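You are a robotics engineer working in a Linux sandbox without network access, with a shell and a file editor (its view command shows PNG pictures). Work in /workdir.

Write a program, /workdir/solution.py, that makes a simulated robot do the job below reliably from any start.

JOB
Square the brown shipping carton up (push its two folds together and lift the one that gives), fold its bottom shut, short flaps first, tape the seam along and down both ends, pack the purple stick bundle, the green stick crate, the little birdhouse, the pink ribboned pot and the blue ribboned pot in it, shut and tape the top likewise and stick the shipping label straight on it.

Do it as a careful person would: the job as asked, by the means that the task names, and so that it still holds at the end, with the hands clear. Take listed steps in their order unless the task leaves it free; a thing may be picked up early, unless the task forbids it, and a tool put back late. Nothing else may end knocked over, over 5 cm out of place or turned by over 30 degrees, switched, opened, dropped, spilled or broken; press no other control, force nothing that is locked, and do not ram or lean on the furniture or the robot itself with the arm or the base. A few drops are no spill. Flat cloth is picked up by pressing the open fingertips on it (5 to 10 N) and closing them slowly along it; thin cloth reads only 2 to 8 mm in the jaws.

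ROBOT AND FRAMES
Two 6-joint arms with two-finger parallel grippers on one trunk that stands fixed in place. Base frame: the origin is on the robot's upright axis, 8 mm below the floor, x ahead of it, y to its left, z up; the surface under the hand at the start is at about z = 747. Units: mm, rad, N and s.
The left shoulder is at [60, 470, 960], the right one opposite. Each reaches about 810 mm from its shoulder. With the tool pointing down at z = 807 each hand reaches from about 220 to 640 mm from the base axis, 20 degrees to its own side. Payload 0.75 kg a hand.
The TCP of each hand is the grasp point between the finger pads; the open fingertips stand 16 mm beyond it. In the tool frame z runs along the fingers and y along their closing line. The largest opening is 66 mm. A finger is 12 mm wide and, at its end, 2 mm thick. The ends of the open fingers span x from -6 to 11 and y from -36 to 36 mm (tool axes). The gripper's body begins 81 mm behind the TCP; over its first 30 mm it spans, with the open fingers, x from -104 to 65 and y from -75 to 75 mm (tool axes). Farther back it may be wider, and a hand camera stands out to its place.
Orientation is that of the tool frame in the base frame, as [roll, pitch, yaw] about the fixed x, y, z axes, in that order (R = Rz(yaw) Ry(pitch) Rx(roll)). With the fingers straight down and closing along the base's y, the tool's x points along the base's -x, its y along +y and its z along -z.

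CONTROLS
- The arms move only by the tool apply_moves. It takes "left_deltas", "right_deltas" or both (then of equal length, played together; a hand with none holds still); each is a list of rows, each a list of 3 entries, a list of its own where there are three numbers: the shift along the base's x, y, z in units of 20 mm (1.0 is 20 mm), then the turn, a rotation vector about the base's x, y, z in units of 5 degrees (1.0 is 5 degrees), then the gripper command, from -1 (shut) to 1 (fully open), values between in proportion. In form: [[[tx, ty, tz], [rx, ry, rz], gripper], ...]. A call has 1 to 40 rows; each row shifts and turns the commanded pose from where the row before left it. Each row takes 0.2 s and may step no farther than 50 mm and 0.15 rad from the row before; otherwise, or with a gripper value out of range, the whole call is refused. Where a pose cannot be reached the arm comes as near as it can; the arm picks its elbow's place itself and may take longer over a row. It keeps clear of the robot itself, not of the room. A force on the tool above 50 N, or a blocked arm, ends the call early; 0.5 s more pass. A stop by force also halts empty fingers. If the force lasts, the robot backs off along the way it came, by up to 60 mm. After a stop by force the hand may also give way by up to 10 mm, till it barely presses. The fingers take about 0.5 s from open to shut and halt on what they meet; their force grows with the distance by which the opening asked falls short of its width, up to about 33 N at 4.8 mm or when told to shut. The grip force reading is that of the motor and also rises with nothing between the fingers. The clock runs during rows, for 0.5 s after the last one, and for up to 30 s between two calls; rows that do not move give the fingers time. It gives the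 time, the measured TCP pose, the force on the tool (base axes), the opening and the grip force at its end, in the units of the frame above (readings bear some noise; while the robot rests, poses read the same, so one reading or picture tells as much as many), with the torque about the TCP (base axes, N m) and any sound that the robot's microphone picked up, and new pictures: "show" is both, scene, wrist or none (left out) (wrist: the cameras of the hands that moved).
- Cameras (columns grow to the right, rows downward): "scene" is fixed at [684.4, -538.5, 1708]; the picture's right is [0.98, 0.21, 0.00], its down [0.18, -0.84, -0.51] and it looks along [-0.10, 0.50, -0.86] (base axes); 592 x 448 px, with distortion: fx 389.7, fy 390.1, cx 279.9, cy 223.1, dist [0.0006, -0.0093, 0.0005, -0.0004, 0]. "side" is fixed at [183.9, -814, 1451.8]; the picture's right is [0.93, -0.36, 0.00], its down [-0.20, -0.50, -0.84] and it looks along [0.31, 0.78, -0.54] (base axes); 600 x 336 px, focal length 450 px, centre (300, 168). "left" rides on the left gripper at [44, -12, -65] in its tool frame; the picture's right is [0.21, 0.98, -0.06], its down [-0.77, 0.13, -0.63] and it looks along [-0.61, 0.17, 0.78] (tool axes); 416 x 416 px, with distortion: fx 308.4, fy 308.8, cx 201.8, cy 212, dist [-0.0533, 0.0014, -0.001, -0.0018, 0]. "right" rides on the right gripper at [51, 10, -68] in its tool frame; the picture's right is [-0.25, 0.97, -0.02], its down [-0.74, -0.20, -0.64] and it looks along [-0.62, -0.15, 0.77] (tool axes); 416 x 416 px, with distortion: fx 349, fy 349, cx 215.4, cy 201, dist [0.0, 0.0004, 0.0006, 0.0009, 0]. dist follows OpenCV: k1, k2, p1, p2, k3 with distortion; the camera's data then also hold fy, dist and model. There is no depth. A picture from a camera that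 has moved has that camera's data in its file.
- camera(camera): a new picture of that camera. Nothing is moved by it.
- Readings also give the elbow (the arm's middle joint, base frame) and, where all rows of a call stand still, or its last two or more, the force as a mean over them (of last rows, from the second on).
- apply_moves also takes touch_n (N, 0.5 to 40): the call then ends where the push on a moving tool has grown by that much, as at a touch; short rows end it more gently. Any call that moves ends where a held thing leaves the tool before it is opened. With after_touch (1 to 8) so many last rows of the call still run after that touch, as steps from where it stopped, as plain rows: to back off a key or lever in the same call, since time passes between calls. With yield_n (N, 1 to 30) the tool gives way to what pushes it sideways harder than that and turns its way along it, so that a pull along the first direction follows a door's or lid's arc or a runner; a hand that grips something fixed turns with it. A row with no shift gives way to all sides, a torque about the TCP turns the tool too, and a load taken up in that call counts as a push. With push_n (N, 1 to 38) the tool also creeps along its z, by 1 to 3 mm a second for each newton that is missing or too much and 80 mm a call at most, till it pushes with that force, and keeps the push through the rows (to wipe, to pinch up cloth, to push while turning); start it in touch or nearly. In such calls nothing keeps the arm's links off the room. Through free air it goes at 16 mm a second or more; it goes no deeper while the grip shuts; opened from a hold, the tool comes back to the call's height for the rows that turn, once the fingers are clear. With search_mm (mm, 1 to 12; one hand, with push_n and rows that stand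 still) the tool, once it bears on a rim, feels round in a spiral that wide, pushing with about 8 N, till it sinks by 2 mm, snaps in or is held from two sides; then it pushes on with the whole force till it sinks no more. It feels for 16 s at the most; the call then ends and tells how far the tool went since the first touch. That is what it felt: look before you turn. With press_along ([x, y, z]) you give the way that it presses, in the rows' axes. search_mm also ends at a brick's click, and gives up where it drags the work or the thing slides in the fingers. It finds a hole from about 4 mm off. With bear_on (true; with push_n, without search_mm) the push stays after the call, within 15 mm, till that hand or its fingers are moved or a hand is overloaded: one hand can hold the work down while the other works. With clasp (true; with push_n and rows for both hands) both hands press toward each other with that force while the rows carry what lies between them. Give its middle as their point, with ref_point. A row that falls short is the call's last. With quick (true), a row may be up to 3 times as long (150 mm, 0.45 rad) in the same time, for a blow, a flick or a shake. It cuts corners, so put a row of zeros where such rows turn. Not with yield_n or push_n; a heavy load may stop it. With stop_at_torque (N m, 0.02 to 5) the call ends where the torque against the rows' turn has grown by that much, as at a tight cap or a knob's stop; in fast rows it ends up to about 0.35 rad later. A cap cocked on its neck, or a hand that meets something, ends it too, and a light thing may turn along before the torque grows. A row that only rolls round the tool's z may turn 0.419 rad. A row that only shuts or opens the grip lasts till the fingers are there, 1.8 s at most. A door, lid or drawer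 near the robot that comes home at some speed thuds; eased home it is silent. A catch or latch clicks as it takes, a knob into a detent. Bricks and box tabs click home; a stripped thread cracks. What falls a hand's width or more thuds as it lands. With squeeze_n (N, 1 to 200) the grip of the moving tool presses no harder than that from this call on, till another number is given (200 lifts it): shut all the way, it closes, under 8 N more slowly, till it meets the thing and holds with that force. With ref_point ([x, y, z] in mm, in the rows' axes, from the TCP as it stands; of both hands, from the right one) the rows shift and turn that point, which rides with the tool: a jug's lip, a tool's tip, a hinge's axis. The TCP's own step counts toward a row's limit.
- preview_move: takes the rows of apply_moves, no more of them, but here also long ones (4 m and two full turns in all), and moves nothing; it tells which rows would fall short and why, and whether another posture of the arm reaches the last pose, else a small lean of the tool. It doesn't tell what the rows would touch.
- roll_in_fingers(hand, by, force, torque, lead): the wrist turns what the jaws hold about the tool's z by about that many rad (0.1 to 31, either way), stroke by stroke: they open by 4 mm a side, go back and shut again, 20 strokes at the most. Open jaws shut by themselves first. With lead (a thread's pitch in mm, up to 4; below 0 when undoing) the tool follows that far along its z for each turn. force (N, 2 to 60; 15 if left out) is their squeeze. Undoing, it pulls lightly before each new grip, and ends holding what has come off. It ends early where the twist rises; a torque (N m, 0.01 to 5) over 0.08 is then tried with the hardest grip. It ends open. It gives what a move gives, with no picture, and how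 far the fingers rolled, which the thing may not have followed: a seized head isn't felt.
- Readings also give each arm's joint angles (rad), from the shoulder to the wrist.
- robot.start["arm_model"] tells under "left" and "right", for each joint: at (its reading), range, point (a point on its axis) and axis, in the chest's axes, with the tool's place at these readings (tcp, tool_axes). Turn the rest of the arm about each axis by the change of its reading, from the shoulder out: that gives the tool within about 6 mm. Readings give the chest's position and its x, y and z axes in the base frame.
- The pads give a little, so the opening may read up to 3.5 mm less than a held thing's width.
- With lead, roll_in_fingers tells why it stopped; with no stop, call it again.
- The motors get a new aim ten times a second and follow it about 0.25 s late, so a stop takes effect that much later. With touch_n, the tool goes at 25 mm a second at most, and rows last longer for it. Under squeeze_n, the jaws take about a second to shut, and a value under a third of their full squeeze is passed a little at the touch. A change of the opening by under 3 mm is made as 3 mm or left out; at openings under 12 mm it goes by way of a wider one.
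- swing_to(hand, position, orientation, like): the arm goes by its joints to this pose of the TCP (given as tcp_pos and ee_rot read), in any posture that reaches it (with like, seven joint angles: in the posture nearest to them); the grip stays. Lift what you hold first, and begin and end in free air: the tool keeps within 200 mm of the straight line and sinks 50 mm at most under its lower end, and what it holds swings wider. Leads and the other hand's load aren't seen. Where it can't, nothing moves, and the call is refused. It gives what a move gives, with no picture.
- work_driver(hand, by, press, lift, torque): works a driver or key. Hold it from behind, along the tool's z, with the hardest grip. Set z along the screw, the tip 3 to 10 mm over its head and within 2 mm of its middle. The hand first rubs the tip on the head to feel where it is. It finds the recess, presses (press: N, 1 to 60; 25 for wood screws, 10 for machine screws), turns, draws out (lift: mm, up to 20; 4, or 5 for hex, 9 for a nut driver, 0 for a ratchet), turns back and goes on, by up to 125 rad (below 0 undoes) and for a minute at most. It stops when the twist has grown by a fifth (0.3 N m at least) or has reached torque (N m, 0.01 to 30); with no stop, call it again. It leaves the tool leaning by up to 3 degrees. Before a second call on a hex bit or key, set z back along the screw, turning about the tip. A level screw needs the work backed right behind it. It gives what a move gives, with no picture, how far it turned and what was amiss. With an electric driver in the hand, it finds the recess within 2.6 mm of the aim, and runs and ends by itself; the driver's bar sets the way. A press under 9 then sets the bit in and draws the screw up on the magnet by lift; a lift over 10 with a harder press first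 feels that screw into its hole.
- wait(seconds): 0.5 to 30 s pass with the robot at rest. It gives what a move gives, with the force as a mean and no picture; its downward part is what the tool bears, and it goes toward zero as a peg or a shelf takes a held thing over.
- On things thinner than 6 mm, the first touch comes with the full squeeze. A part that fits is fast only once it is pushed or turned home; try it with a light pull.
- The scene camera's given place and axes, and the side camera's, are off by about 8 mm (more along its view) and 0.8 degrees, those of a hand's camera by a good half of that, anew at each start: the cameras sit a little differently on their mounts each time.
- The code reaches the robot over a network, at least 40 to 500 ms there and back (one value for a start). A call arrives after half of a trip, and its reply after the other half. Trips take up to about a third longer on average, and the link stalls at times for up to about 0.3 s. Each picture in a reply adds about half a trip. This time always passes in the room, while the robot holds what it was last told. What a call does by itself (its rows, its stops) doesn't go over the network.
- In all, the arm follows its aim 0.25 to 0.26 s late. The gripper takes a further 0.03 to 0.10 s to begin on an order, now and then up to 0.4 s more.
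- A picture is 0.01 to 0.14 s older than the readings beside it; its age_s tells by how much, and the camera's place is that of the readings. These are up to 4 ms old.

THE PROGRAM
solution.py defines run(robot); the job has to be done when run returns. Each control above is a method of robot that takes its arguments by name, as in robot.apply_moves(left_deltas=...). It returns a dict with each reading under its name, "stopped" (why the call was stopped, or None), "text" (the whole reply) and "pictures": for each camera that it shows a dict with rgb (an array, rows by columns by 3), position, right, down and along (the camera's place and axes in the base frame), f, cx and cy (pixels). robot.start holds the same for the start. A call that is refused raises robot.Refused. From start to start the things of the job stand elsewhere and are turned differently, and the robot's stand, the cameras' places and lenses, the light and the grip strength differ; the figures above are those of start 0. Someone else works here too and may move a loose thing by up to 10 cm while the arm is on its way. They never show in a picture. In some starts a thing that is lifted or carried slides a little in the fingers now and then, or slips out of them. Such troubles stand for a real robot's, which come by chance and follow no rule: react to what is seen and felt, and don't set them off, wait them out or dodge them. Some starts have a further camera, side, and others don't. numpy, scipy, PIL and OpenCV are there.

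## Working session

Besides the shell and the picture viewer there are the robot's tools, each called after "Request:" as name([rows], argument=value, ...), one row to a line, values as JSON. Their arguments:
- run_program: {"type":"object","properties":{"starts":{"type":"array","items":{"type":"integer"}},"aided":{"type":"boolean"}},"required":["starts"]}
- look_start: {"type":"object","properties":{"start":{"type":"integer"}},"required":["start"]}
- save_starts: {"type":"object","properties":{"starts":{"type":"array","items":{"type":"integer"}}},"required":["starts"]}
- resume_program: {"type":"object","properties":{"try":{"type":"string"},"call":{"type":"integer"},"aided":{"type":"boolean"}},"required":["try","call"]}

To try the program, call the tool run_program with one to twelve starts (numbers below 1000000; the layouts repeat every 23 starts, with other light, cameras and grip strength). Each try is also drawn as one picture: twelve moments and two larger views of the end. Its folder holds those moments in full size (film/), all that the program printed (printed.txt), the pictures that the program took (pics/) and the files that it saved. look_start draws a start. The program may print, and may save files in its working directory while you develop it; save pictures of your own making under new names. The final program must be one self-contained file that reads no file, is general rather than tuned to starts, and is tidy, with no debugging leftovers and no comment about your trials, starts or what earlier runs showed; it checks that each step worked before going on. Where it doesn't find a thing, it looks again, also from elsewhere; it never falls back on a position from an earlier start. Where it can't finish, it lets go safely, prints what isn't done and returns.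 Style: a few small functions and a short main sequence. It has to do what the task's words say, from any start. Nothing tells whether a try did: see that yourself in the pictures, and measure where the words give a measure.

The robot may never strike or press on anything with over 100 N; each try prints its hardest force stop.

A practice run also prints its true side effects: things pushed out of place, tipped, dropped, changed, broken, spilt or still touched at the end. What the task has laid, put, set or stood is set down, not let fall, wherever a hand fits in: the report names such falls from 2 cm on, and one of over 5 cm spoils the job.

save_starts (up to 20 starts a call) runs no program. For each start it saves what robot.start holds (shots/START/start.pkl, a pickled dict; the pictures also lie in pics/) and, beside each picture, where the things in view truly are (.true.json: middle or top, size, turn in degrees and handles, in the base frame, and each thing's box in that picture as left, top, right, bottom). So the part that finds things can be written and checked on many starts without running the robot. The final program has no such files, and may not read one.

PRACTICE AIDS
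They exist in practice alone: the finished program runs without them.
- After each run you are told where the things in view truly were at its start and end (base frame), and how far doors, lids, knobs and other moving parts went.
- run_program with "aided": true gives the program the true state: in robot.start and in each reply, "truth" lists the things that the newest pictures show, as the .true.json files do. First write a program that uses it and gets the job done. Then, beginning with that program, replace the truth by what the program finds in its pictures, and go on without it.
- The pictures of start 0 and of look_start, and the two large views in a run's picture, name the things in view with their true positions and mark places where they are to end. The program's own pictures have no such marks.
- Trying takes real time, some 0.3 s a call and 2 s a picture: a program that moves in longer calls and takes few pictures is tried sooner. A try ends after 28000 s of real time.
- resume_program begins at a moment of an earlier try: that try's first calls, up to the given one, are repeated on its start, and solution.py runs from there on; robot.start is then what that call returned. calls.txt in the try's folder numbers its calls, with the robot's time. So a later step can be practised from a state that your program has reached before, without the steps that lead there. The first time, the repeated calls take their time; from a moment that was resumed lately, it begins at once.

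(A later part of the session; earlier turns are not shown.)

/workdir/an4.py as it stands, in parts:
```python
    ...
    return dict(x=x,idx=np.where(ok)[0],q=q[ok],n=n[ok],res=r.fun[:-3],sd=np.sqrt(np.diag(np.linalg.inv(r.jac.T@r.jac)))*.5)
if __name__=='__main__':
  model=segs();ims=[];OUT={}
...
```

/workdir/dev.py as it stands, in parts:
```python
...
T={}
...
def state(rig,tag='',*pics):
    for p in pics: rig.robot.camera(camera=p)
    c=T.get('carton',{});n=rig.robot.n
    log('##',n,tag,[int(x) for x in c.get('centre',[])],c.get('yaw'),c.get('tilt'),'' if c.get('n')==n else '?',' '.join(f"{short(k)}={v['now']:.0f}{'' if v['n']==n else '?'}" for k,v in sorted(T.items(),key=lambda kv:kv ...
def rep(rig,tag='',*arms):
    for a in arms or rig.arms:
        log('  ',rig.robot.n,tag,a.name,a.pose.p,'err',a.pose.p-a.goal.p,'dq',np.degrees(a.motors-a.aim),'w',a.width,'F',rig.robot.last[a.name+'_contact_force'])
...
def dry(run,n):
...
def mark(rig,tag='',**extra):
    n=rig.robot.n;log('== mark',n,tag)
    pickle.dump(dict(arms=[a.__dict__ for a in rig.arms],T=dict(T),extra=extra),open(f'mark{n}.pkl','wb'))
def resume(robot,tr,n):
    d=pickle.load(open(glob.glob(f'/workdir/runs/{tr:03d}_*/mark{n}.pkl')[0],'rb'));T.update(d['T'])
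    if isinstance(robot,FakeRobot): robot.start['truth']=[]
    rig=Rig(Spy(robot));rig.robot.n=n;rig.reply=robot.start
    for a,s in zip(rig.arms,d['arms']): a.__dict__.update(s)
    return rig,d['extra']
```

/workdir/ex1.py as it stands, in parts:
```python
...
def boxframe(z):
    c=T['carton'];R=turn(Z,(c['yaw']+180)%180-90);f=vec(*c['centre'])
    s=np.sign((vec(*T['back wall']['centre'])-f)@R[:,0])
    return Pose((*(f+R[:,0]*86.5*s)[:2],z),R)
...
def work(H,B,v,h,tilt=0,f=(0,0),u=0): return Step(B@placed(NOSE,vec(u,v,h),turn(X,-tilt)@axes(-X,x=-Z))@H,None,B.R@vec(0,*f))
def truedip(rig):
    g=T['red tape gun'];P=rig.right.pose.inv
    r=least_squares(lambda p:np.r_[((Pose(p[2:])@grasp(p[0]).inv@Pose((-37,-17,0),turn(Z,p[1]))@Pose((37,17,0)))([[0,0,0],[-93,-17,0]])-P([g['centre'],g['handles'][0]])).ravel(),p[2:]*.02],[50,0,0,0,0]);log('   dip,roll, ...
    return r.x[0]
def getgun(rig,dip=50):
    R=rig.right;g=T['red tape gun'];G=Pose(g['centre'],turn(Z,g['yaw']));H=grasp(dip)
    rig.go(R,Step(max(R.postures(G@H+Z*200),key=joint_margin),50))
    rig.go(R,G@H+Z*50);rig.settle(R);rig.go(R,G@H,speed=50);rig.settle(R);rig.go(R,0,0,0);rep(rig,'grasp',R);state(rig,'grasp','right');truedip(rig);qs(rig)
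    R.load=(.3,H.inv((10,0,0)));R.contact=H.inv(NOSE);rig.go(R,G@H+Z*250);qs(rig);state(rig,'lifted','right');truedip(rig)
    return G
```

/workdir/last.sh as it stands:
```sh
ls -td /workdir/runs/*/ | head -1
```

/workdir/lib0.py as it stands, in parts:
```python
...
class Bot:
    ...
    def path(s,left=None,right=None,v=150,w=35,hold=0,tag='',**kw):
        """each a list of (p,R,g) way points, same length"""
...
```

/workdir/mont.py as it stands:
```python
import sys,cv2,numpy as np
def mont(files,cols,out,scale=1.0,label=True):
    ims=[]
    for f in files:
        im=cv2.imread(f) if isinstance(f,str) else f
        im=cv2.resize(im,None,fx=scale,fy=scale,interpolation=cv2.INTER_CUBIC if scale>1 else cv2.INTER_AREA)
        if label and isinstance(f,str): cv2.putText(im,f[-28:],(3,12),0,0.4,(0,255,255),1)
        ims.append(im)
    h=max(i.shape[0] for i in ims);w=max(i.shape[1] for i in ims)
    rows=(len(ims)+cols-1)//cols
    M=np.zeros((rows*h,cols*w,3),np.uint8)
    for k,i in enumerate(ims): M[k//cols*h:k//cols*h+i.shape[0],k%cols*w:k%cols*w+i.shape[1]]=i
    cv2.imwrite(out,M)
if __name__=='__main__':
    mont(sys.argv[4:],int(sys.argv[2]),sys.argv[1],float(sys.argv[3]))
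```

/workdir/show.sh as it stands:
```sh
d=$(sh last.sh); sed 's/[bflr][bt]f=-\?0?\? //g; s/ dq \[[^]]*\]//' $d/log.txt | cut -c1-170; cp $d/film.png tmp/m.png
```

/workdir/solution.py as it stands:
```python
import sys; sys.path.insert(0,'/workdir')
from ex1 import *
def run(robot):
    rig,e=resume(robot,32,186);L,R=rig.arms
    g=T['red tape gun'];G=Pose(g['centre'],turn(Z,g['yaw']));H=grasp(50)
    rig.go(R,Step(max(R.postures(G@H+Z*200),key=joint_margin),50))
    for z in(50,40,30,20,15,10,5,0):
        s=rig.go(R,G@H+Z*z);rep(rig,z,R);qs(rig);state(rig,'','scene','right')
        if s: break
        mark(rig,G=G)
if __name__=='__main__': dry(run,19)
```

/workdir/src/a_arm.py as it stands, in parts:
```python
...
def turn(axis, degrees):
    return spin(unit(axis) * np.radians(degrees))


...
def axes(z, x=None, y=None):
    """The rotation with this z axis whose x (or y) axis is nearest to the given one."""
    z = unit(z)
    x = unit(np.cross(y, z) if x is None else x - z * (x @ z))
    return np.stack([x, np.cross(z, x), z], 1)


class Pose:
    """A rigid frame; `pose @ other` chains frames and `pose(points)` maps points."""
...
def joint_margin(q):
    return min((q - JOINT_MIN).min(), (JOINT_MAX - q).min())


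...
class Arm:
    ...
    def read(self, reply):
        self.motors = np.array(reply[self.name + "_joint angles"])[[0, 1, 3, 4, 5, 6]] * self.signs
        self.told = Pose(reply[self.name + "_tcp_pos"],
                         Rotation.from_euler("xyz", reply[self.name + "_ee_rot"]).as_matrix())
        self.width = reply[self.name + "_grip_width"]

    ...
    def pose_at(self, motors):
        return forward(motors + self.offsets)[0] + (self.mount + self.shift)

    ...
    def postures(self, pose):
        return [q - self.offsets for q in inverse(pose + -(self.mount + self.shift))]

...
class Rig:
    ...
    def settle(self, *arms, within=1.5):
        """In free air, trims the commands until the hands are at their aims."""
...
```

Request:
resume_program(try="032_start19", call=186, aided=true)

```text
start 19: the program ran to its end; ended at 212 s after 22 calls; force stops 1, the hardest at 50 N; side effects: pc carton front bottom is still touched; pc gun is still touched; pc carton back bottom is still touched; picture: runs/036_start19/film.png
truly, at the start (base frame, mm): brown shipping carton middle [426.0, 81.0, 737.0], turned -95.0 degrees; purple stick bundle middle [285.0, 307.0, 747.0], turned -72.0 degrees; brown shipping carton inside top [381.0, 85.0, 824.0], turned -95.0 degrees; green stick crate middle [371.0, 316.0, 751.0], turned -141.0 degrees; little birdhouse middle [620.0, -34.0, 766.0], turned -118.0 degrees; pink ribboned pot middle [599.0, 199.0, 766.0], turned 133.0 degrees; blue ribboned pot middle [535.0, 296.0, 766.0], turned -168.0 degrees; shipping label middle [673.0, -326.0, 811.0], turned -99.0 degrees; brown shipping carton back wall middle [411.0, -88.0, 747.0], turned to 178.0 degrees (shut 90.0, open 0.0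); brown shipping carton back bottom flap middle [318.0, -80.0, 747.0], turned to 0.0 degrees (shut 90.0, open 0.0); brown shipping carton back top flap middle [505.0, -96.0, 747.0], turned to 0.0 degrees (shut 90.0, open 0.0); red tape gun middle [426.0, -342.0, 764.0], turned 0.0 degrees; brown shipping carton front bottom flap middle [332.0, 89.0, 737.0], turned to 0.0 degrees (shut 90.0, open 0.0); brown shipping carton front top flap middle [519.0, 74.0, 737.0], turned to 0.0 degrees (shut 90.0, open 0.0); brown shipping carton left wall middle [428.0, 116.0, 744.0], turned to 2.0 degrees (shut 90.0, open 0.0); brown shipping carton left bottom flap middle [339.0, 124.0, 744.0], turned to 0.0 degrees (shut 90.0, open 0.0)
truly, at the end (base frame, mm): brown shipping carton middle [360.0, 43.0, 872.0], turned -113.0 degrees; purple stick bundle middle [285.0, 307.0, 747.0], turned -72.0 degrees; brown shipping carton inside top [440.0, 10.0, 916.0], turned -113.0 degrees; green stick crate middle [371.0, 316.0, 751.0], turned -141.0 degrees; pink ribboned pot middle [599.0, 199.0, 766.0], turned 133.0 degrees; blue ribboned pot middle [543.0, 313.0, 766.0], turned -175.0 degrees; shipping label middle [673.0, -326.0, 811.0], turned -99.0 degrees; brown shipping carton front bottom flap middle [400.0, 26.0, 922.0], turned to 90.2 degrees (shut 90.0, open 0.0); brown shipping carton left bottom flap middle [467.0, 80.0, 919.0], turned to 89.9 degrees (shut 90.0, open 0.0); brown shipping carton back bottom flap middle [478.0, -13.0, 924.0], turned to 87.4 degrees (shut 90.0, open 0.0); red tape gun middle [442.0, -355.0, 764.0], turned 0.0 degrees; brown shipping carton right bottom flap middle [410.0, -67.0, 919.0], turned to 89.9 degrees (shut 90.0, open 0.0);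 brown shipping carton left wall middle [486.0, 119.0, 872.0], turned to 87.7 degrees (shut 90.0, open 0.0); brown shipping carton right wall middle [392.0, -106.0, 872.0], turned to 87.7 degrees (shut 90.0, open 0.0); brown shipping carton front top flap middle [359.0, 43.0, 778.0], turned to -1.2 degrees (shut 90.0, open 0.0); brown shipping carton left top flap middle [486.0, 119.0, 782.0], turned to 0.0 degrees (shut 90.0, open 0.0)
truly, parts that move: brown shipping carton back wall turns from 90 (shut) to 0 (open) degrees: 178 at the start, 92.3 to 178 on the way, 92.3 at the end; brown shipping carton back bottom flap turns from 90 (shut) to 0 (open) degrees: 0 at the start, 0 to 87.6 on the way, 87.4 at the end; brown shipping carton back top flap turns from 90 (shut) to 0 (open) degrees: 0 at the start, 0 to 1.8 on the way, 1.8 at the end; brown shipping carton front bottom flap turns from 90 (shut) to 0 (open) degrees: 0 at the start, 0 to 90.3 on the way, 90.2 at the end; brown shipping carton front top flap turns from 90 (shut) to 0 (open) degrees: 0 at the start, -1.5 to 0 on the way, -1.2 at the end; brown shipping carton left wall turns from 90 (shut) to 0 (open) degrees: 2 at the start, 2 to 87.7 on the way, 87.7 at the end; brown shipping carton left bottom flap turns from 90 (shut) to 0 (open) degrees: 0 at the start, 0 to 90 on the way, 89.9 at the end; brown shipping carton right bottom flap turns from 90 (shut) to 0 (open) degrees: 90 at the start, 89.9 to 90 on the way, 89.9 at the end
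```

```bash
cd /workdir && d=$(sh last.sh); grep 'right\|STOP' $d/log.txt;  python3 mont.py tmp/m.png 4 .8 $(ls $d/pics/*_right.png | sed -n '2p;5p;$p') $(ls $d/pics/*_scene.png | tail -1)
```

```text
   188 50 right [ 376.5 -362.   819.9] err [-2.2 -3.   1.7] dq [-0.4 -0.9  0.4  1.7 -0.7 -2.1] w 50.2 F [1.3, 1.3, 5.3]
   191 40 right [ 377.  -361.5  810.4] err [-1.7 -2.5  2.1] dq [-0.4 -0.9  0.4  0.7 -0.6 -1.3] w 50.2 F [1.8, 1.1, 6.1]
   194 30 right [ 376.5 -361.5  800.3] err [-2.2 -2.5  2. ] dq [-0.4 -1.   0.4  0.7 -0.8 -1.4] w 50.2 F [-0.5, 0.8, 5.8]
   197 20 right [ 381.2 -360.1  798.6] err [ 2.5 -1.1 10.3] dq [-0.4 -2.1  0.6 -0.2  0.1 -1.1] w 50.5 F [-10.8, -3.6, 25.2]
   200 15 right [ 383.2 -360.1  798.5] err [ 4.5 -1.1 15.2] dq [-0.5 -3.   0.7  0.   0.1 -1.7] w 50.8 F [-20.8, -8.5, 38.1]
   203 10 right [ 387.1 -359.1  798. ] err [ 8.4 -0.1 19.7] dq [-0.6 -3.5  0.4  0.2  0.2 -2.5] w 50.8 F [-20.6, -9.7, 41.9]
!! STOP call 206 stopped in row 1 (right hand): the force on the tool passed its limit at 50 N (the readings are from after the stop); the commanded pose is now the measured one
   206 5 right [ 389.8 -357.3  798.5] err [0. 0. 0.] dq [0. 0. 0. 0. 0. 0.] w 50.2 F [0.8, 3.6, -0.3]
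```

View /workdir/tmp/m.png

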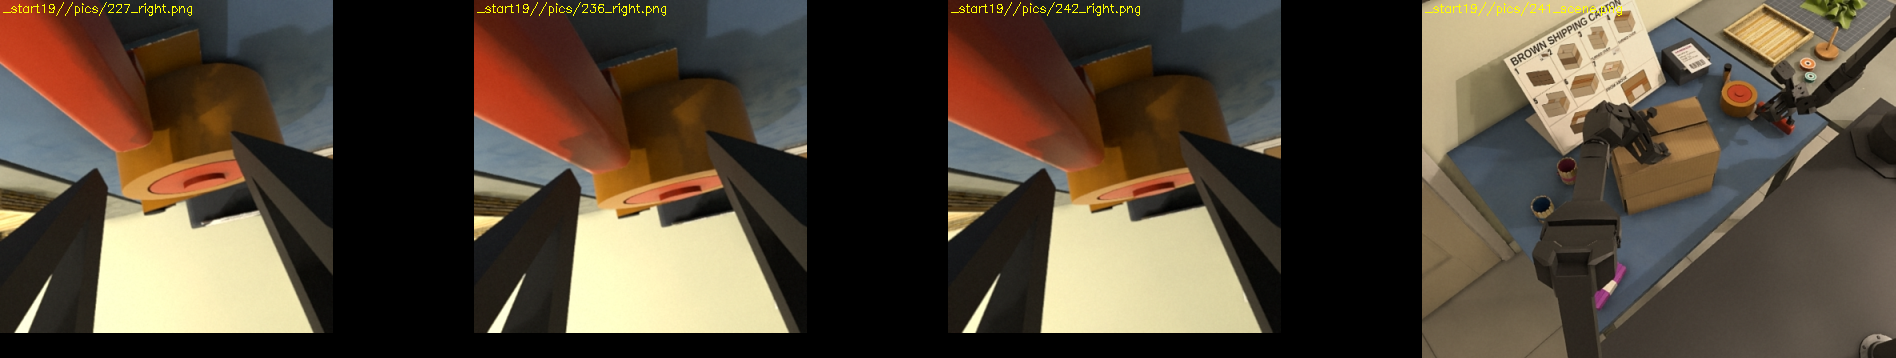

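```bash
cd /workdir && cp runs/035_start19/solution.py . && python3 - <<'E'
s=open('ex1.py').read()
s=s.replace("    rig.go(R,G@H+Z*50);rig.settle(R);","    rig.go(R,G@H+Z*50);state(rig,'look','right');g=T['red tape gun'];G=Pose(g['centre'],turn(Z,g['yaw']));rig.go(R,G@H+Z*40);rig.settle(R);")
open('ex1.py','w').write(s)
E
python3 solution.py | grep ' q '
```

```text
   q  [ -39.   33.   73.  -37.   63. -103.] [  30.   21.  149. -141.   30.  169.]
   q  [ -39.   33.   73.  -37.   63. -103.] [ 30. -25. 132. -29.  40.  46.]
   q  [ -39.   33.   73.  -37.   63. -103.] [ 63. -26. 125. -51.  59. -64.]
   q  [ -39.   33.   73.  -37.   63. -103.] [ 65.   9.  77. -45.  77. -82.]
```

Request:
resume_program(try="032_start19", call=186, aided=true)

```text
start 19: the program ran to its end; ended at 241 s after 47 calls; force stops 0; side effects: pc carton front bottom is still touched; pc gun is still touched; pc carton back bottom is still touched; picture: runs/037_start19/film.png
truly, at the start (base frame, mm): brown shipping carton middle [426.0, 81.0, 737.0], turned -95.0 degrees; purple stick bundle middle [285.0, 307.0, 747.0], turned -72.0 degrees; brown shipping carton inside top [381.0, 85.0, 824.0], turned -95.0 degrees; green stick crate middle [371.0, 316.0, 751.0], turned -141.0 degrees; little birdhouse middle [620.0, -34.0, 766.0], turned -118.0 degrees; pink ribboned pot middle [599.0, 199.0, 766.0], turned 133.0 degrees; blue ribboned pot middle [535.0, 296.0, 766.0], turned -168.0 degrees; shipping label middle [673.0, -326.0, 811.0], turned -99.0 degrees; brown shipping carton back wall middle [411.0, -88.0, 747.0], turned to 178.0 degrees (shut 90.0, open 0.0); brown shipping carton back bottom flap middle [318.0, -80.0, 747.0], turned to 0.0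 degrees (shut 90.0, open 0.0); brown shipping carton back top flap middle [505.0, -96.0, 747.0], turned to 0.0 degrees (shut 90.0, open 0.0); red tape gun middle [426.0, -342.0, 764.0], turned 0.0 degrees; brown shipping carton front bottom flap middle [332.0, 89.0, 737.0], turned to 0.0 degrees (shut 90.0, open 0.0); brown shipping carton front top flap middle [519.0, 74.0, 737.0], turned to 0.0 degrees (shut 90.0, open 0.0); brown shipping carton left wall middle [428.0, 116.0, 744.0], turned to 2.0 degrees (shut 90.0, open 0.0); brown shipping carton left bottom flap middle [339.0, 124.0, 744.0], turned to 0.0 degrees (shut 90.0, open 0.0)
truly, at the end (base frame, mm): brown shipping carton middle [370.0, 51.0, 872.0], turned -111.0 degrees; purple stick bundle middle [285.0, 307.0, 747.0], turned -72.0 degrees; brown shipping carton inside top [451.0, 20.0, 916.0], turned -111.0 degrees; green stick crate middle [371.0, 316.0, 751.0], turned -141.0 degrees; little birdhouse middle [620.0, -34.0, 766.0], turned -118.0 degrees; pink ribboned pot middle [599.0, 199.0, 766.0], turned 133.0 degrees; blue ribboned pot middle [543.0, 313.0, 766.0], turned -175.0 degrees; shipping label middle [673.0, -326.0, 811.0], turned -99.0 degrees; brown shipping carton front bottom flap middle [411.0, 36.0, 922.0], turned to 90.3 degrees (shut 90.0, open 0.0); brown shipping carton left bottom flap middle [477.0, 91.0, 919.0], turned to 90.0 degrees (shut 90.0, open 0.0); red tape gun middle [377.0, -123.0, 1084.0], turned 100.0 degrees; brown shipping carton back bottom flap middle [490.0, -2.0, 924.0], turned to 87.6 degrees (shut 90.0, open 0.0); brown shipping carton right bottom flap middle [423.0, -57.0, 919.0], turned to 90.0 degrees (shut 90.0, open 0.0); brown shipping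 carton left wall middle [494.0, 131.0, 872.0], turned to 87.7 degrees (shut 90.0, open 0.0); brown shipping carton front top flap middle [369.0, 52.0, 778.0], turned to -2.0 degrees (shut 90.0, open 0.0); brown shipping carton left top flap middle [494.0, 131.0, 782.0], turned to 0.0 degrees (shut 90.0, open 0.0)
truly, parts that move: brown shipping carton back wall turns from 90 (shut) to 0 (open) degrees: 178 at the start, 92.3 to 178 on the way, 92.3 at the end; brown shipping carton back bottom flap turns from 90 (shut) to 0 (open) degrees: 0 at the start, 0 to 87.6 on the way, 87.6 at the end; brown shipping carton back top flap turns from 90 (shut) to 0 (open) degrees: 0 at the start, 0 to 1.9 on the way, 1.9 at the end; brown shipping carton front bottom flap turns from 90 (shut) to 0 (open) degrees: 0 at the start, 0 to 90.3 on the way, 90.3 at the end; brown shipping carton front top flap turns from 90 (shut) to 0 (open) degrees: 0 at the start, -2 to 0 on the way, -2 at the end; brown shipping carton left wall turns from 90 (shut) to 0 (open) degrees: 2 at the start, 2 to 87.7 on the way, 87.7 at the end; brown shipping carton left bottom flap turns from 90 (shut) to 0 (open) degrees: 0 at the start, 0 to 90 on the way, 90 at the end; brown shipping carton right bottom flap turns from 90 (shut) to 0 (open) degrees: 90 at the start, 90 to 90 on the way, 90 at the end
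```

```bash
cd /workdir && sh show.sh | grep -v 'mark\|^left\|^right\|^chest' | cut -c1-100; d=$(sh last.sh); python3 mont.py tmp/m.png 4 .7 $(ls $d/pics/*_right.png | sed -n '3,6p;11,14p') $(ls $d/pics/*_scene.png | sed -n '3p;9,11p')
```

```text
## 189 look [359, 43, 872] -113.0 90  bbf=88 fbf=90 lbf=90 rbf=90 btf=2 ftf=-2 bw=92? lw=88 rw=88?
   195 grasp right [ 381.1 -376.8  768.2] err [ 1.7 -0.6 -0.1] w 21.8 F [-5.0, -0.5, 8.0]
## 196 grasp [359, 43, 872] -113.0 90  bbf=88 fbf=90 lbf=90 rbf=90 btf=2 ftf=-2 bw=92? lw=88 rw=88?
   dip,roll,shift [49.7  0.4  1.5  0.3 -1.3] 196
   q  [ -39.   33.   73.  -37.   63. -103.] [  27.   21.  150. -145.   31.  171.]
   q  [ -39.   33.   73.  -37.   63. -103.] [ 27. -26. 133. -27.  39.  43.]
## 198 lifted [359, 43, 872] -113.0 90  bbf=88 fbf=90 lbf=90 rbf=90 btf=2 ftf=-2 bw=92? lw=88 rw=88?
   dip,roll,shift [49.6 -0.1  1.5 -0.3 -0.9] 198
[[ 62.9 -22.6 134.8 -57.6  52.  -51.4]
 [ 62.9 -22.6 134.8 122.4 -54.2 128.6]]
   q  [ -39.   33.   73.  -37.   63. -103.] [ 63. -26. 125. -51.  59. -64.]
## 203  [359, 43, 872] -113.0 90  bbf=88 fbf=90 lbf=90 rbf=90 btf=2? ftf=-2 bw=92? lw=88 rw=88
   dip,roll,shift [50.2  0.1 -1.5  1.6  0.1] 203
  ~ 206 heard: rip
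   206 -135 -45 right [ 335.8 -222.8 1027.9] err [1.6 3.1 3.2] w 21.8 F [-7.8, -15.7, -7.4]
## 208  [365, 48, 872] -112.0 90  bbf=88 fbf=90 lbf=90 rbf=90 btf=2? ftf=-2 bw=92? lw=88 rw=88
   dip,roll,shift [49.9  1.4 -0.8  0.4 -1.2] 208
   209 -135 -25 right [ 335.2 -221.5 1046.9] err [1.  4.4 2.3] w 21.8 F [1.5, -0.2, -13.1]
## 211  [365, 48, 872] -112.0 90  bbf=88 fbf=90 lbf=90 rbf=90 btf=2? ftf=-2 bw=92? lw=88 rw=88
   dip,roll,shift [49.8  1.4 -0.8  0.8 -1.5] 211
   212 -135 0 right [ 334.3 -221.3 1073.5] err [0.2 4.6 3.8] w 21.8 F [2.1, 2.5, -12.8]
## 214  [365, 48, 872] -112.0 90  bbf=88 fbf=90 lbf=90 rbf=90 btf=2? ftf=-2 bw=92? lw=88 rw=88
   dip,roll,shift [49.8  1.4 -0.6  1.6 -0.3] 214
   215 -131 14 right [ 334.7 -222.2 1084.6] err [-1.  0.  1.] w 21.8 F [-0.9, -3.5, -10.1]
## 217  [365, 48, 872] -112.0 90  bbf=88 fbf=90 lbf=90 rbf=90 btf=2? ftf=-2 bw=92? lw=88 rw=88
   dip,roll,shift [50.   1.5 -0.9  1.1 -0.2] 217
   218 -115 24 right [ 352.5 -183.7 1112.6] err [-0.1 -1.2 -0.1] w 21.8 F [-4.2, -13.0, -10.2]
## 220  [365, 48, 872] -112.0 90  bbf=88 fbf=90 lbf=90 rbf=90 btf=2? ftf=-2 bw=92? lw=88 rw=88
   dip,roll,shift [50.   1.1 -0.6  1.1 -0.9] 220
  ~ 221 heard: rip
   221 -105 13 right [ 367.  -150.3 1112.5] err [-1.3 -4.7 -3.2] w 21.8 F [-7.4, -17.4, -3.1]
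## 223  [365, 48, 872] -112.0 90  bbf=88 fbf=90 lbf=90 rbf=90 btf=2? ftf=-2 bw=92? lw=88 rw=88
   dip,roll,shift [49.8  1.1 -0.9  2.1 -0.7] 223
  ~ 224 heard: rip
   224 -70 13 right [ 379.8 -119.1 1098.9] err [ -2.2  -5.7 -16.7] w 24.4 F [-10.4, -22.4, -11.7]
## 226  [367, 49, 872] -111.0 90  bbf=88 fbf=90 lbf=90 rbf=90 btf=2? ftf=-2 bw=92? lw=88 rw=88
   dip,roll,shift [49.2  9.1 -1.9  2.   0.5] 226
   227 -30 13 right [ 396.4  -84.7 1096.5] err [ -1.1  -8.1 -19.2] w 27.7 F [-11.4, -29.8, -11.4]
## 229  [370, 51, 872] -111.0 90  bbf=88 fbf=90 lbf=90 rbf=90 btf=2? ftf=-2 bw=92? lw=88 rw=88
   dip,roll,shift [52.4 17.7 -2.4  4.4  0.8] 229
   230 -40 50 right [ 381.2 -113.4 1138.7] err [-0.7  0.1  0. ] w 25.4 F [7.7, 18.0, 1.8]
## 232  [370, 51, 872] -111.0 90  bbf=88 fbf=90 lbf=90 rbf=90 btf=2? ftf=-2 bw=92? lw=88 rw=88?
   dip,roll,shift [54.4 11.4 -5.4  4.2  1.6] 232
## 233  [370, 51, 872] -111.0 90  bbf=88 fbf=90 lbf=90 rbf=90 btf=2? ftf=-2 bw=92? lw=88 rw=88?
   q  [ -39.   33.   73.  -37.   63. -103.] [ 67.   9.  78. -51.  78. -78.]
['right top flap']
```

View /workdir/tmp/m.png

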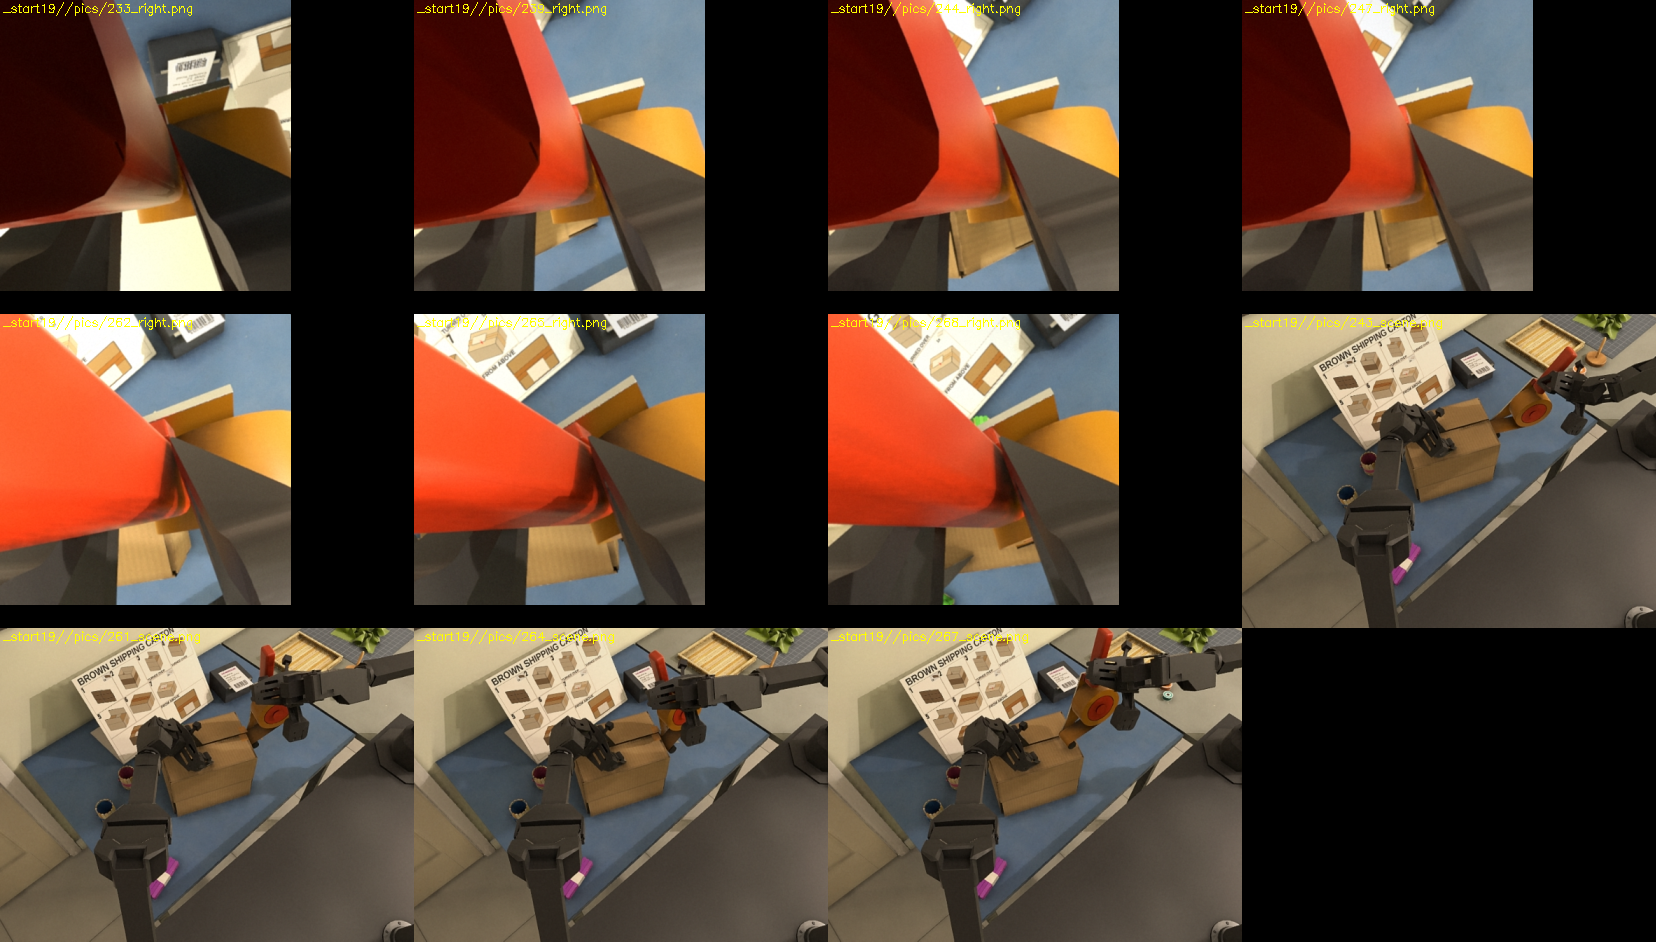

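```bash
cd /workdir && cat >> ex1.py <<'E'
def look(rig,arm,at,frm,tag='look'):
    p=pickle.load(open('/workdir/shots/19/start.pkl','rb'));a=Arm(arm.name,p);p=p['pictures'][arm.name]
    mount=a.told.inv@Pose(p['position'],np.array([p['right'],p['down'],p['along']]).T)
    qs_=[q for r in range(0,360,30) for q in arm.postures(Pose(frm,axes(at-frm,x=vec(1,.1,.2))@turn(Z,r))@mount.inv) if joint_margin(q)>.1 and arm.pose_at(q).R[2,0]<0]
    rig.go(arm,min(qs_,key=lambda q:abs(q-arm.aim).sum()));state(rig,tag,arm.name)
def putgun(rig,G,H):
    R=rig.right;rig.go(R,max(R.postures(G@H+Z*200),key=joint_margin),G@H+Z*12,66,66,G@H+Z*200);R.load=NO_LOAD
E
cat > solution.py <<'E'
import sys; sys.path.insert(0,'/workdir')
from ex1 import *
def run(robot):
    rig,e=resume(robot,37,220);L,R=rig.arms;G,H=e['G'],e['H'];B=boxframe(735+189)
    for v,h,t,f in((-100,22,-10,(0,0)),(-100,13,0,(0,-6)),(-90,13,0,(0,-8)),(-70,13,0,(0,-8)),(-50,13,0,(0,-8)),(-30,13,0,(0,-8)),(-30,20,0,(0,0)),(-30,35,0,(0,0)),(-30,60,-10,(0,0))):
        rig.go(R,work(H,B,v,h,t,f),speed=30);rep(rig,f'{v} {h}',R);state(rig,'','scene','left');truedip(rig);mark(rig,G=G,H=H)
    putgun(rig,G,H);look(rig,R,B((0,-110,-10)),B((-30,-230,100)))
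if __name__=='__main__': dry(run,19)
E
python3 solution.py | tail -1
```

```text
Traceback (most recent call last):
  File "/workdir/solution.py", line 8, in <module>
    if __name__=='__main__': dry(run,19)
                             ~~~^^^^^^^^
  File "/workdir/dev.py", line 60, in dry
    try: run(FakeRobot(n))
         ~~~^^^^^^^^^^^^^^
  File "/workdir/solution.py", line 6, in run
    rig.go(R,work(H,B,v,h,t,f),speed=30);rep(rig,f'{v} {h}',R);state(rig,'','scene','left');truedip(rig);mark(rig,G=G,H=H)
    ~~~~~~^^^^^^^^^^^^^^^^^^^^^^^^^^^^^^
  File "/workdir/src/a_arm.py", line 275, in go
    return self.move({arm: way}, **pace)
           ~~~~~~~~~^^^^^^^^^^^^^^^^^^^^
  File "/workdir/src/a_arm.py", line 261, in move
    tracks[arm] += arm.leg(tracks[arm][-1], step, max(1, int(np.ceil(seconds / ROW_SECONDS - 0.01))))
                   ~~~~~~~^^^^^^^^^^^^^^^^^^^^^^^^^^^^^^^^^^^^^^^^^^^^^^^^^^^^^^^^^^^^^^^^^^^^^^^^^^^
  File "/workdir/src/a_arm.py", line 198, in leg
    raise Trouble(f"the {self.name} arm cannot reach {np.round(step.to.p)} {np.degrees(q)}")
dev.Trouble: the right arm cannot reach [ 418.  -41. 1124.] [  66.1   49.4   12.   -52.5  105.7 -114.9]
```

Request:
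resume_program(try="037_start19", call=220, aided=true)

```text
start 19: the program crashed; ended at 241 s after 15 calls; force stops 0; side effects: pc carton front bottom is still touched; pc gun is still touched; picture: runs/038_start19/film.png
truly, at the start (base frame, mm): brown shipping carton middle [426.0, 81.0, 737.0], turned -95.0 degrees; purple stick bundle middle [285.0, 307.0, 747.0], turned -72.0 degrees; brown shipping carton inside top [381.0, 85.0, 824.0], turned -95.0 degrees; green stick crate middle [371.0, 316.0, 751.0], turned -141.0 degrees; little birdhouse middle [620.0, -34.0, 766.0], turned -118.0 degrees; pink ribboned pot middle [599.0, 199.0, 766.0], turned 133.0 degrees; blue ribboned pot middle [535.0, 296.0, 766.0], turned -168.0 degrees; shipping label middle [673.0, -326.0, 811.0], turned -99.0 degrees; brown shipping carton back wall middle [411.0, -88.0, 747.0], turned to 178.0 degrees (shut 90.0, open 0.0); brown shipping carton back bottom flap middle [318.0, -80.0, 747.0], turned to 0.0 degrees (shut 90.0, open 0.0); brown shipping carton back top flap middle [505.0, -96.0, 747.0], turned to 0.0 degrees (shut 90.0, open 0.0); red tape gun middle [426.0, -342.0, 764.0], turned 0.0 degrees; brown shipping carton front bottom flap middle [332.0, 89.0, 737.0], turned to 0.0 degrees (shut 90.0, open 0.0); brown shipping carton front top flap middle [519.0, 74.0, 737.0], turned to 0.0 degrees (shut 90.0, open 0.0); brown shipping carton left wall middle [428.0, 116.0, 744.0], turned to 2.0 degrees (shut 90.0, open 0.0); brown shipping carton left bottom flap middle [339.0, 124.0, 744.0], turned to 0.0 degrees (shut 90.0, open 0.0)
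truly, at the end (base frame, mm): brown shipping carton middle [365.0, 48.0, 872.0], turned -112.0 degrees; purple stick bundle middle [285.0, 307.0, 747.0], turned -72.0 degrees; brown shipping carton inside top [446.0, 16.0, 916.0], turned -112.0 degrees; green stick crate middle [371.0, 316.0, 751.0], turned -141.0 degrees; pink ribboned pot middle [599.0, 199.0, 766.0], turned 133.0 degrees; blue ribboned pot middle [543.0, 313.0, 766.0], turned -175.0 degrees; shipping label middle [673.0, -326.0, 811.0], turned -99.0 degrees; brown shipping carton front bottom flap middle [405.0, 32.0, 922.0], turned to 90.3 degrees (shut 90.0, open 0.0); brown shipping carton left bottom flap middle [472.0, 86.0, 919.0], turned to 90.0 degrees (shut 90.0, open 0.0); red tape gun middle [404.0, -82.0, 1079.0], turned -96.0 degrees; brown shipping carton back bottom flap middle [484.0, -7.0, 922.0], turned to 90.2 degrees (shut 90.0, open 0.0); brown shipping carton right bottom flap middle [417.0, -61.0, 919.0], turned to 90.0 degrees (shut 90.0, open 0.0); brown shipping carton left wall middle [490.0, 126.0, 872.0], turned to 87.7 degrees (shut 90.0, open 0.0); brown shipping carton front top flap middle [364.0, 48.0, 778.0], turned to -1.6 degrees (shut 90.0, open 0.0); brown shipping carton left top flap middle [490.0, 126.0, 782.0], turned to 0.0 degrees (shut 90.0, open 0.0); brown shipping carton right top flap middle [399.0, -101.0, 782.0], turned to -0.0 degrees (shut 90.0, open 0.0)
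truly, parts that move: brown shipping carton back wall turns from 90 (shut) to 0 (open) degrees: 178 at the start, 92.3 to 178 on the way, 92.3 at the end; brown shipping carton back bottom flap turns from 90 (shut) to 0 (open) degrees: 0 at the start, 0 to 90.2 on the way, 90.2 at the end; brown shipping carton back top flap turns from 90 (shut) to 0 (open) degrees: 0 at the start, 0 to 0 on the way, 0 at the end; brown shipping carton front bottom flap turns from 90 (shut) to 0 (open) degrees: 0 at the start, 0 to 90.3 on the way, 90.3 at the end; brown shipping carton front top flap turns from 90 (shut) to 0 (open) degrees: 0 at the start, -1.6 to 0 on the way, -1.6 at the end; brown shipping carton left wall turns from 90 (shut) to 0 (open) degrees: 2 at the start, 2 to 87.7 on the way, 87.7 at the end; brown shipping carton left bottom flap turns from 90 (shut) to 0 (open) degrees: 0 at the start, 0 to 90 on the way, 90 at the end; brown shipping carton right bottom flap turns from 90 (shut) to 0 (open) degrees: 90 at the start, 90 to 90 on the way, 90 at the end
Traceback (most recent call last):
  File "solution.py", line 6, in run
    rig.go(R,work(H,B,v,h,t,f),speed=30);rep(rig,f'{v} {h}',R);state(rig,'','scene','left');truedip(rig);mark(rig,G=G,H=H)
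    ~~~~~~^^^^^^^^^^^^^^^^^^^^^^^^^^^^^^
  File "/workdir/src/a_arm.py", line 275, in go
    return self.move({arm: way}, **pace)
           ~~~~~~~~~^^^^^^^^^^^^^^^^^^^^
  File "/workdir/src/a_arm.py", line 261, in move
    tracks[arm] += arm.leg(tracks[arm][-1], step, max(1, int(np.ceil(seconds / ROW_SECONDS - 0.01))))
                   ~~~~~~~^^^^^^^^^^^^^^^^^^^^^^^^^^^^^^^^^^^^^^^^^^^^^^^^^^^^^^^^^^^^^^^^^^^^^^^^^^^
  File "/workdir/src/a_arm.py", line 198, in leg
    raise Trouble(f"the {self.name} arm cannot reach {np.round(step.to.p)} {np.degrees(q)}")
dev.Trouble: the right arm cannot reach [ 418.  -41. 1124.] [  66.1   49.4   12.   -52.5  105.7 -114.9]
```

```bash
cd /workdir && sh show.sh | grep -v 'mark\|^##' | cut -c1-100; d=$(sh last.sh); python3 mont.py tmp/m.png 3 1 $(ls $d/pics/*_right.png | tail -1) $(ls $d/pics/*_scene.png | tail -2)
```

```text
   221 -100 22 right [ 378.1 -136.8 1125. ] err [-1.3 -1.   0.3] w 21.8 F [-7.2, -14.4, -12.0]
   dip,roll,shift [49.4  1.3  0.3  1.4 -0.9] 223
  ~ 224 heard: snap, rip
   224 -100 13 right [ 389.9 -108.  1125.6] err [-1.5 -1.9  1.4] w 21.8 F [-5.8, -14.9, -5.3]
   dip,roll,shift [50.3  1.2 -0.2  1.1 -0.9] 226
   227 -90 13 right [ 393.7  -99.5 1125.4] err [-1.4 -2.6  1.2] w 21.8 F [-7.4, -17.5, -3.1]
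   dip,roll,shift [50.1  1.  -0.   1.1 -0.9] 229
  ~ 230 heard: rip
   230 -70 13 right [ 401.6  -80.9 1125.3] err [-1.  -2.6  1. ] w 21.8 F [-8.1, -18.8, -5.2]
   dip,roll,shift [50.   0.8  0.1  0.6 -1. ] 232
  ~ 233 heard: rip
   233 -50 13 right [ 409.4  -62.9 1125.5] err [-0.7 -3.2  1.3] w 21.8 F [-1.4, -6.8, 3.4]
   dip,roll,shift [49.9  0.8 -1.2  1.2 -2.1] 235
```

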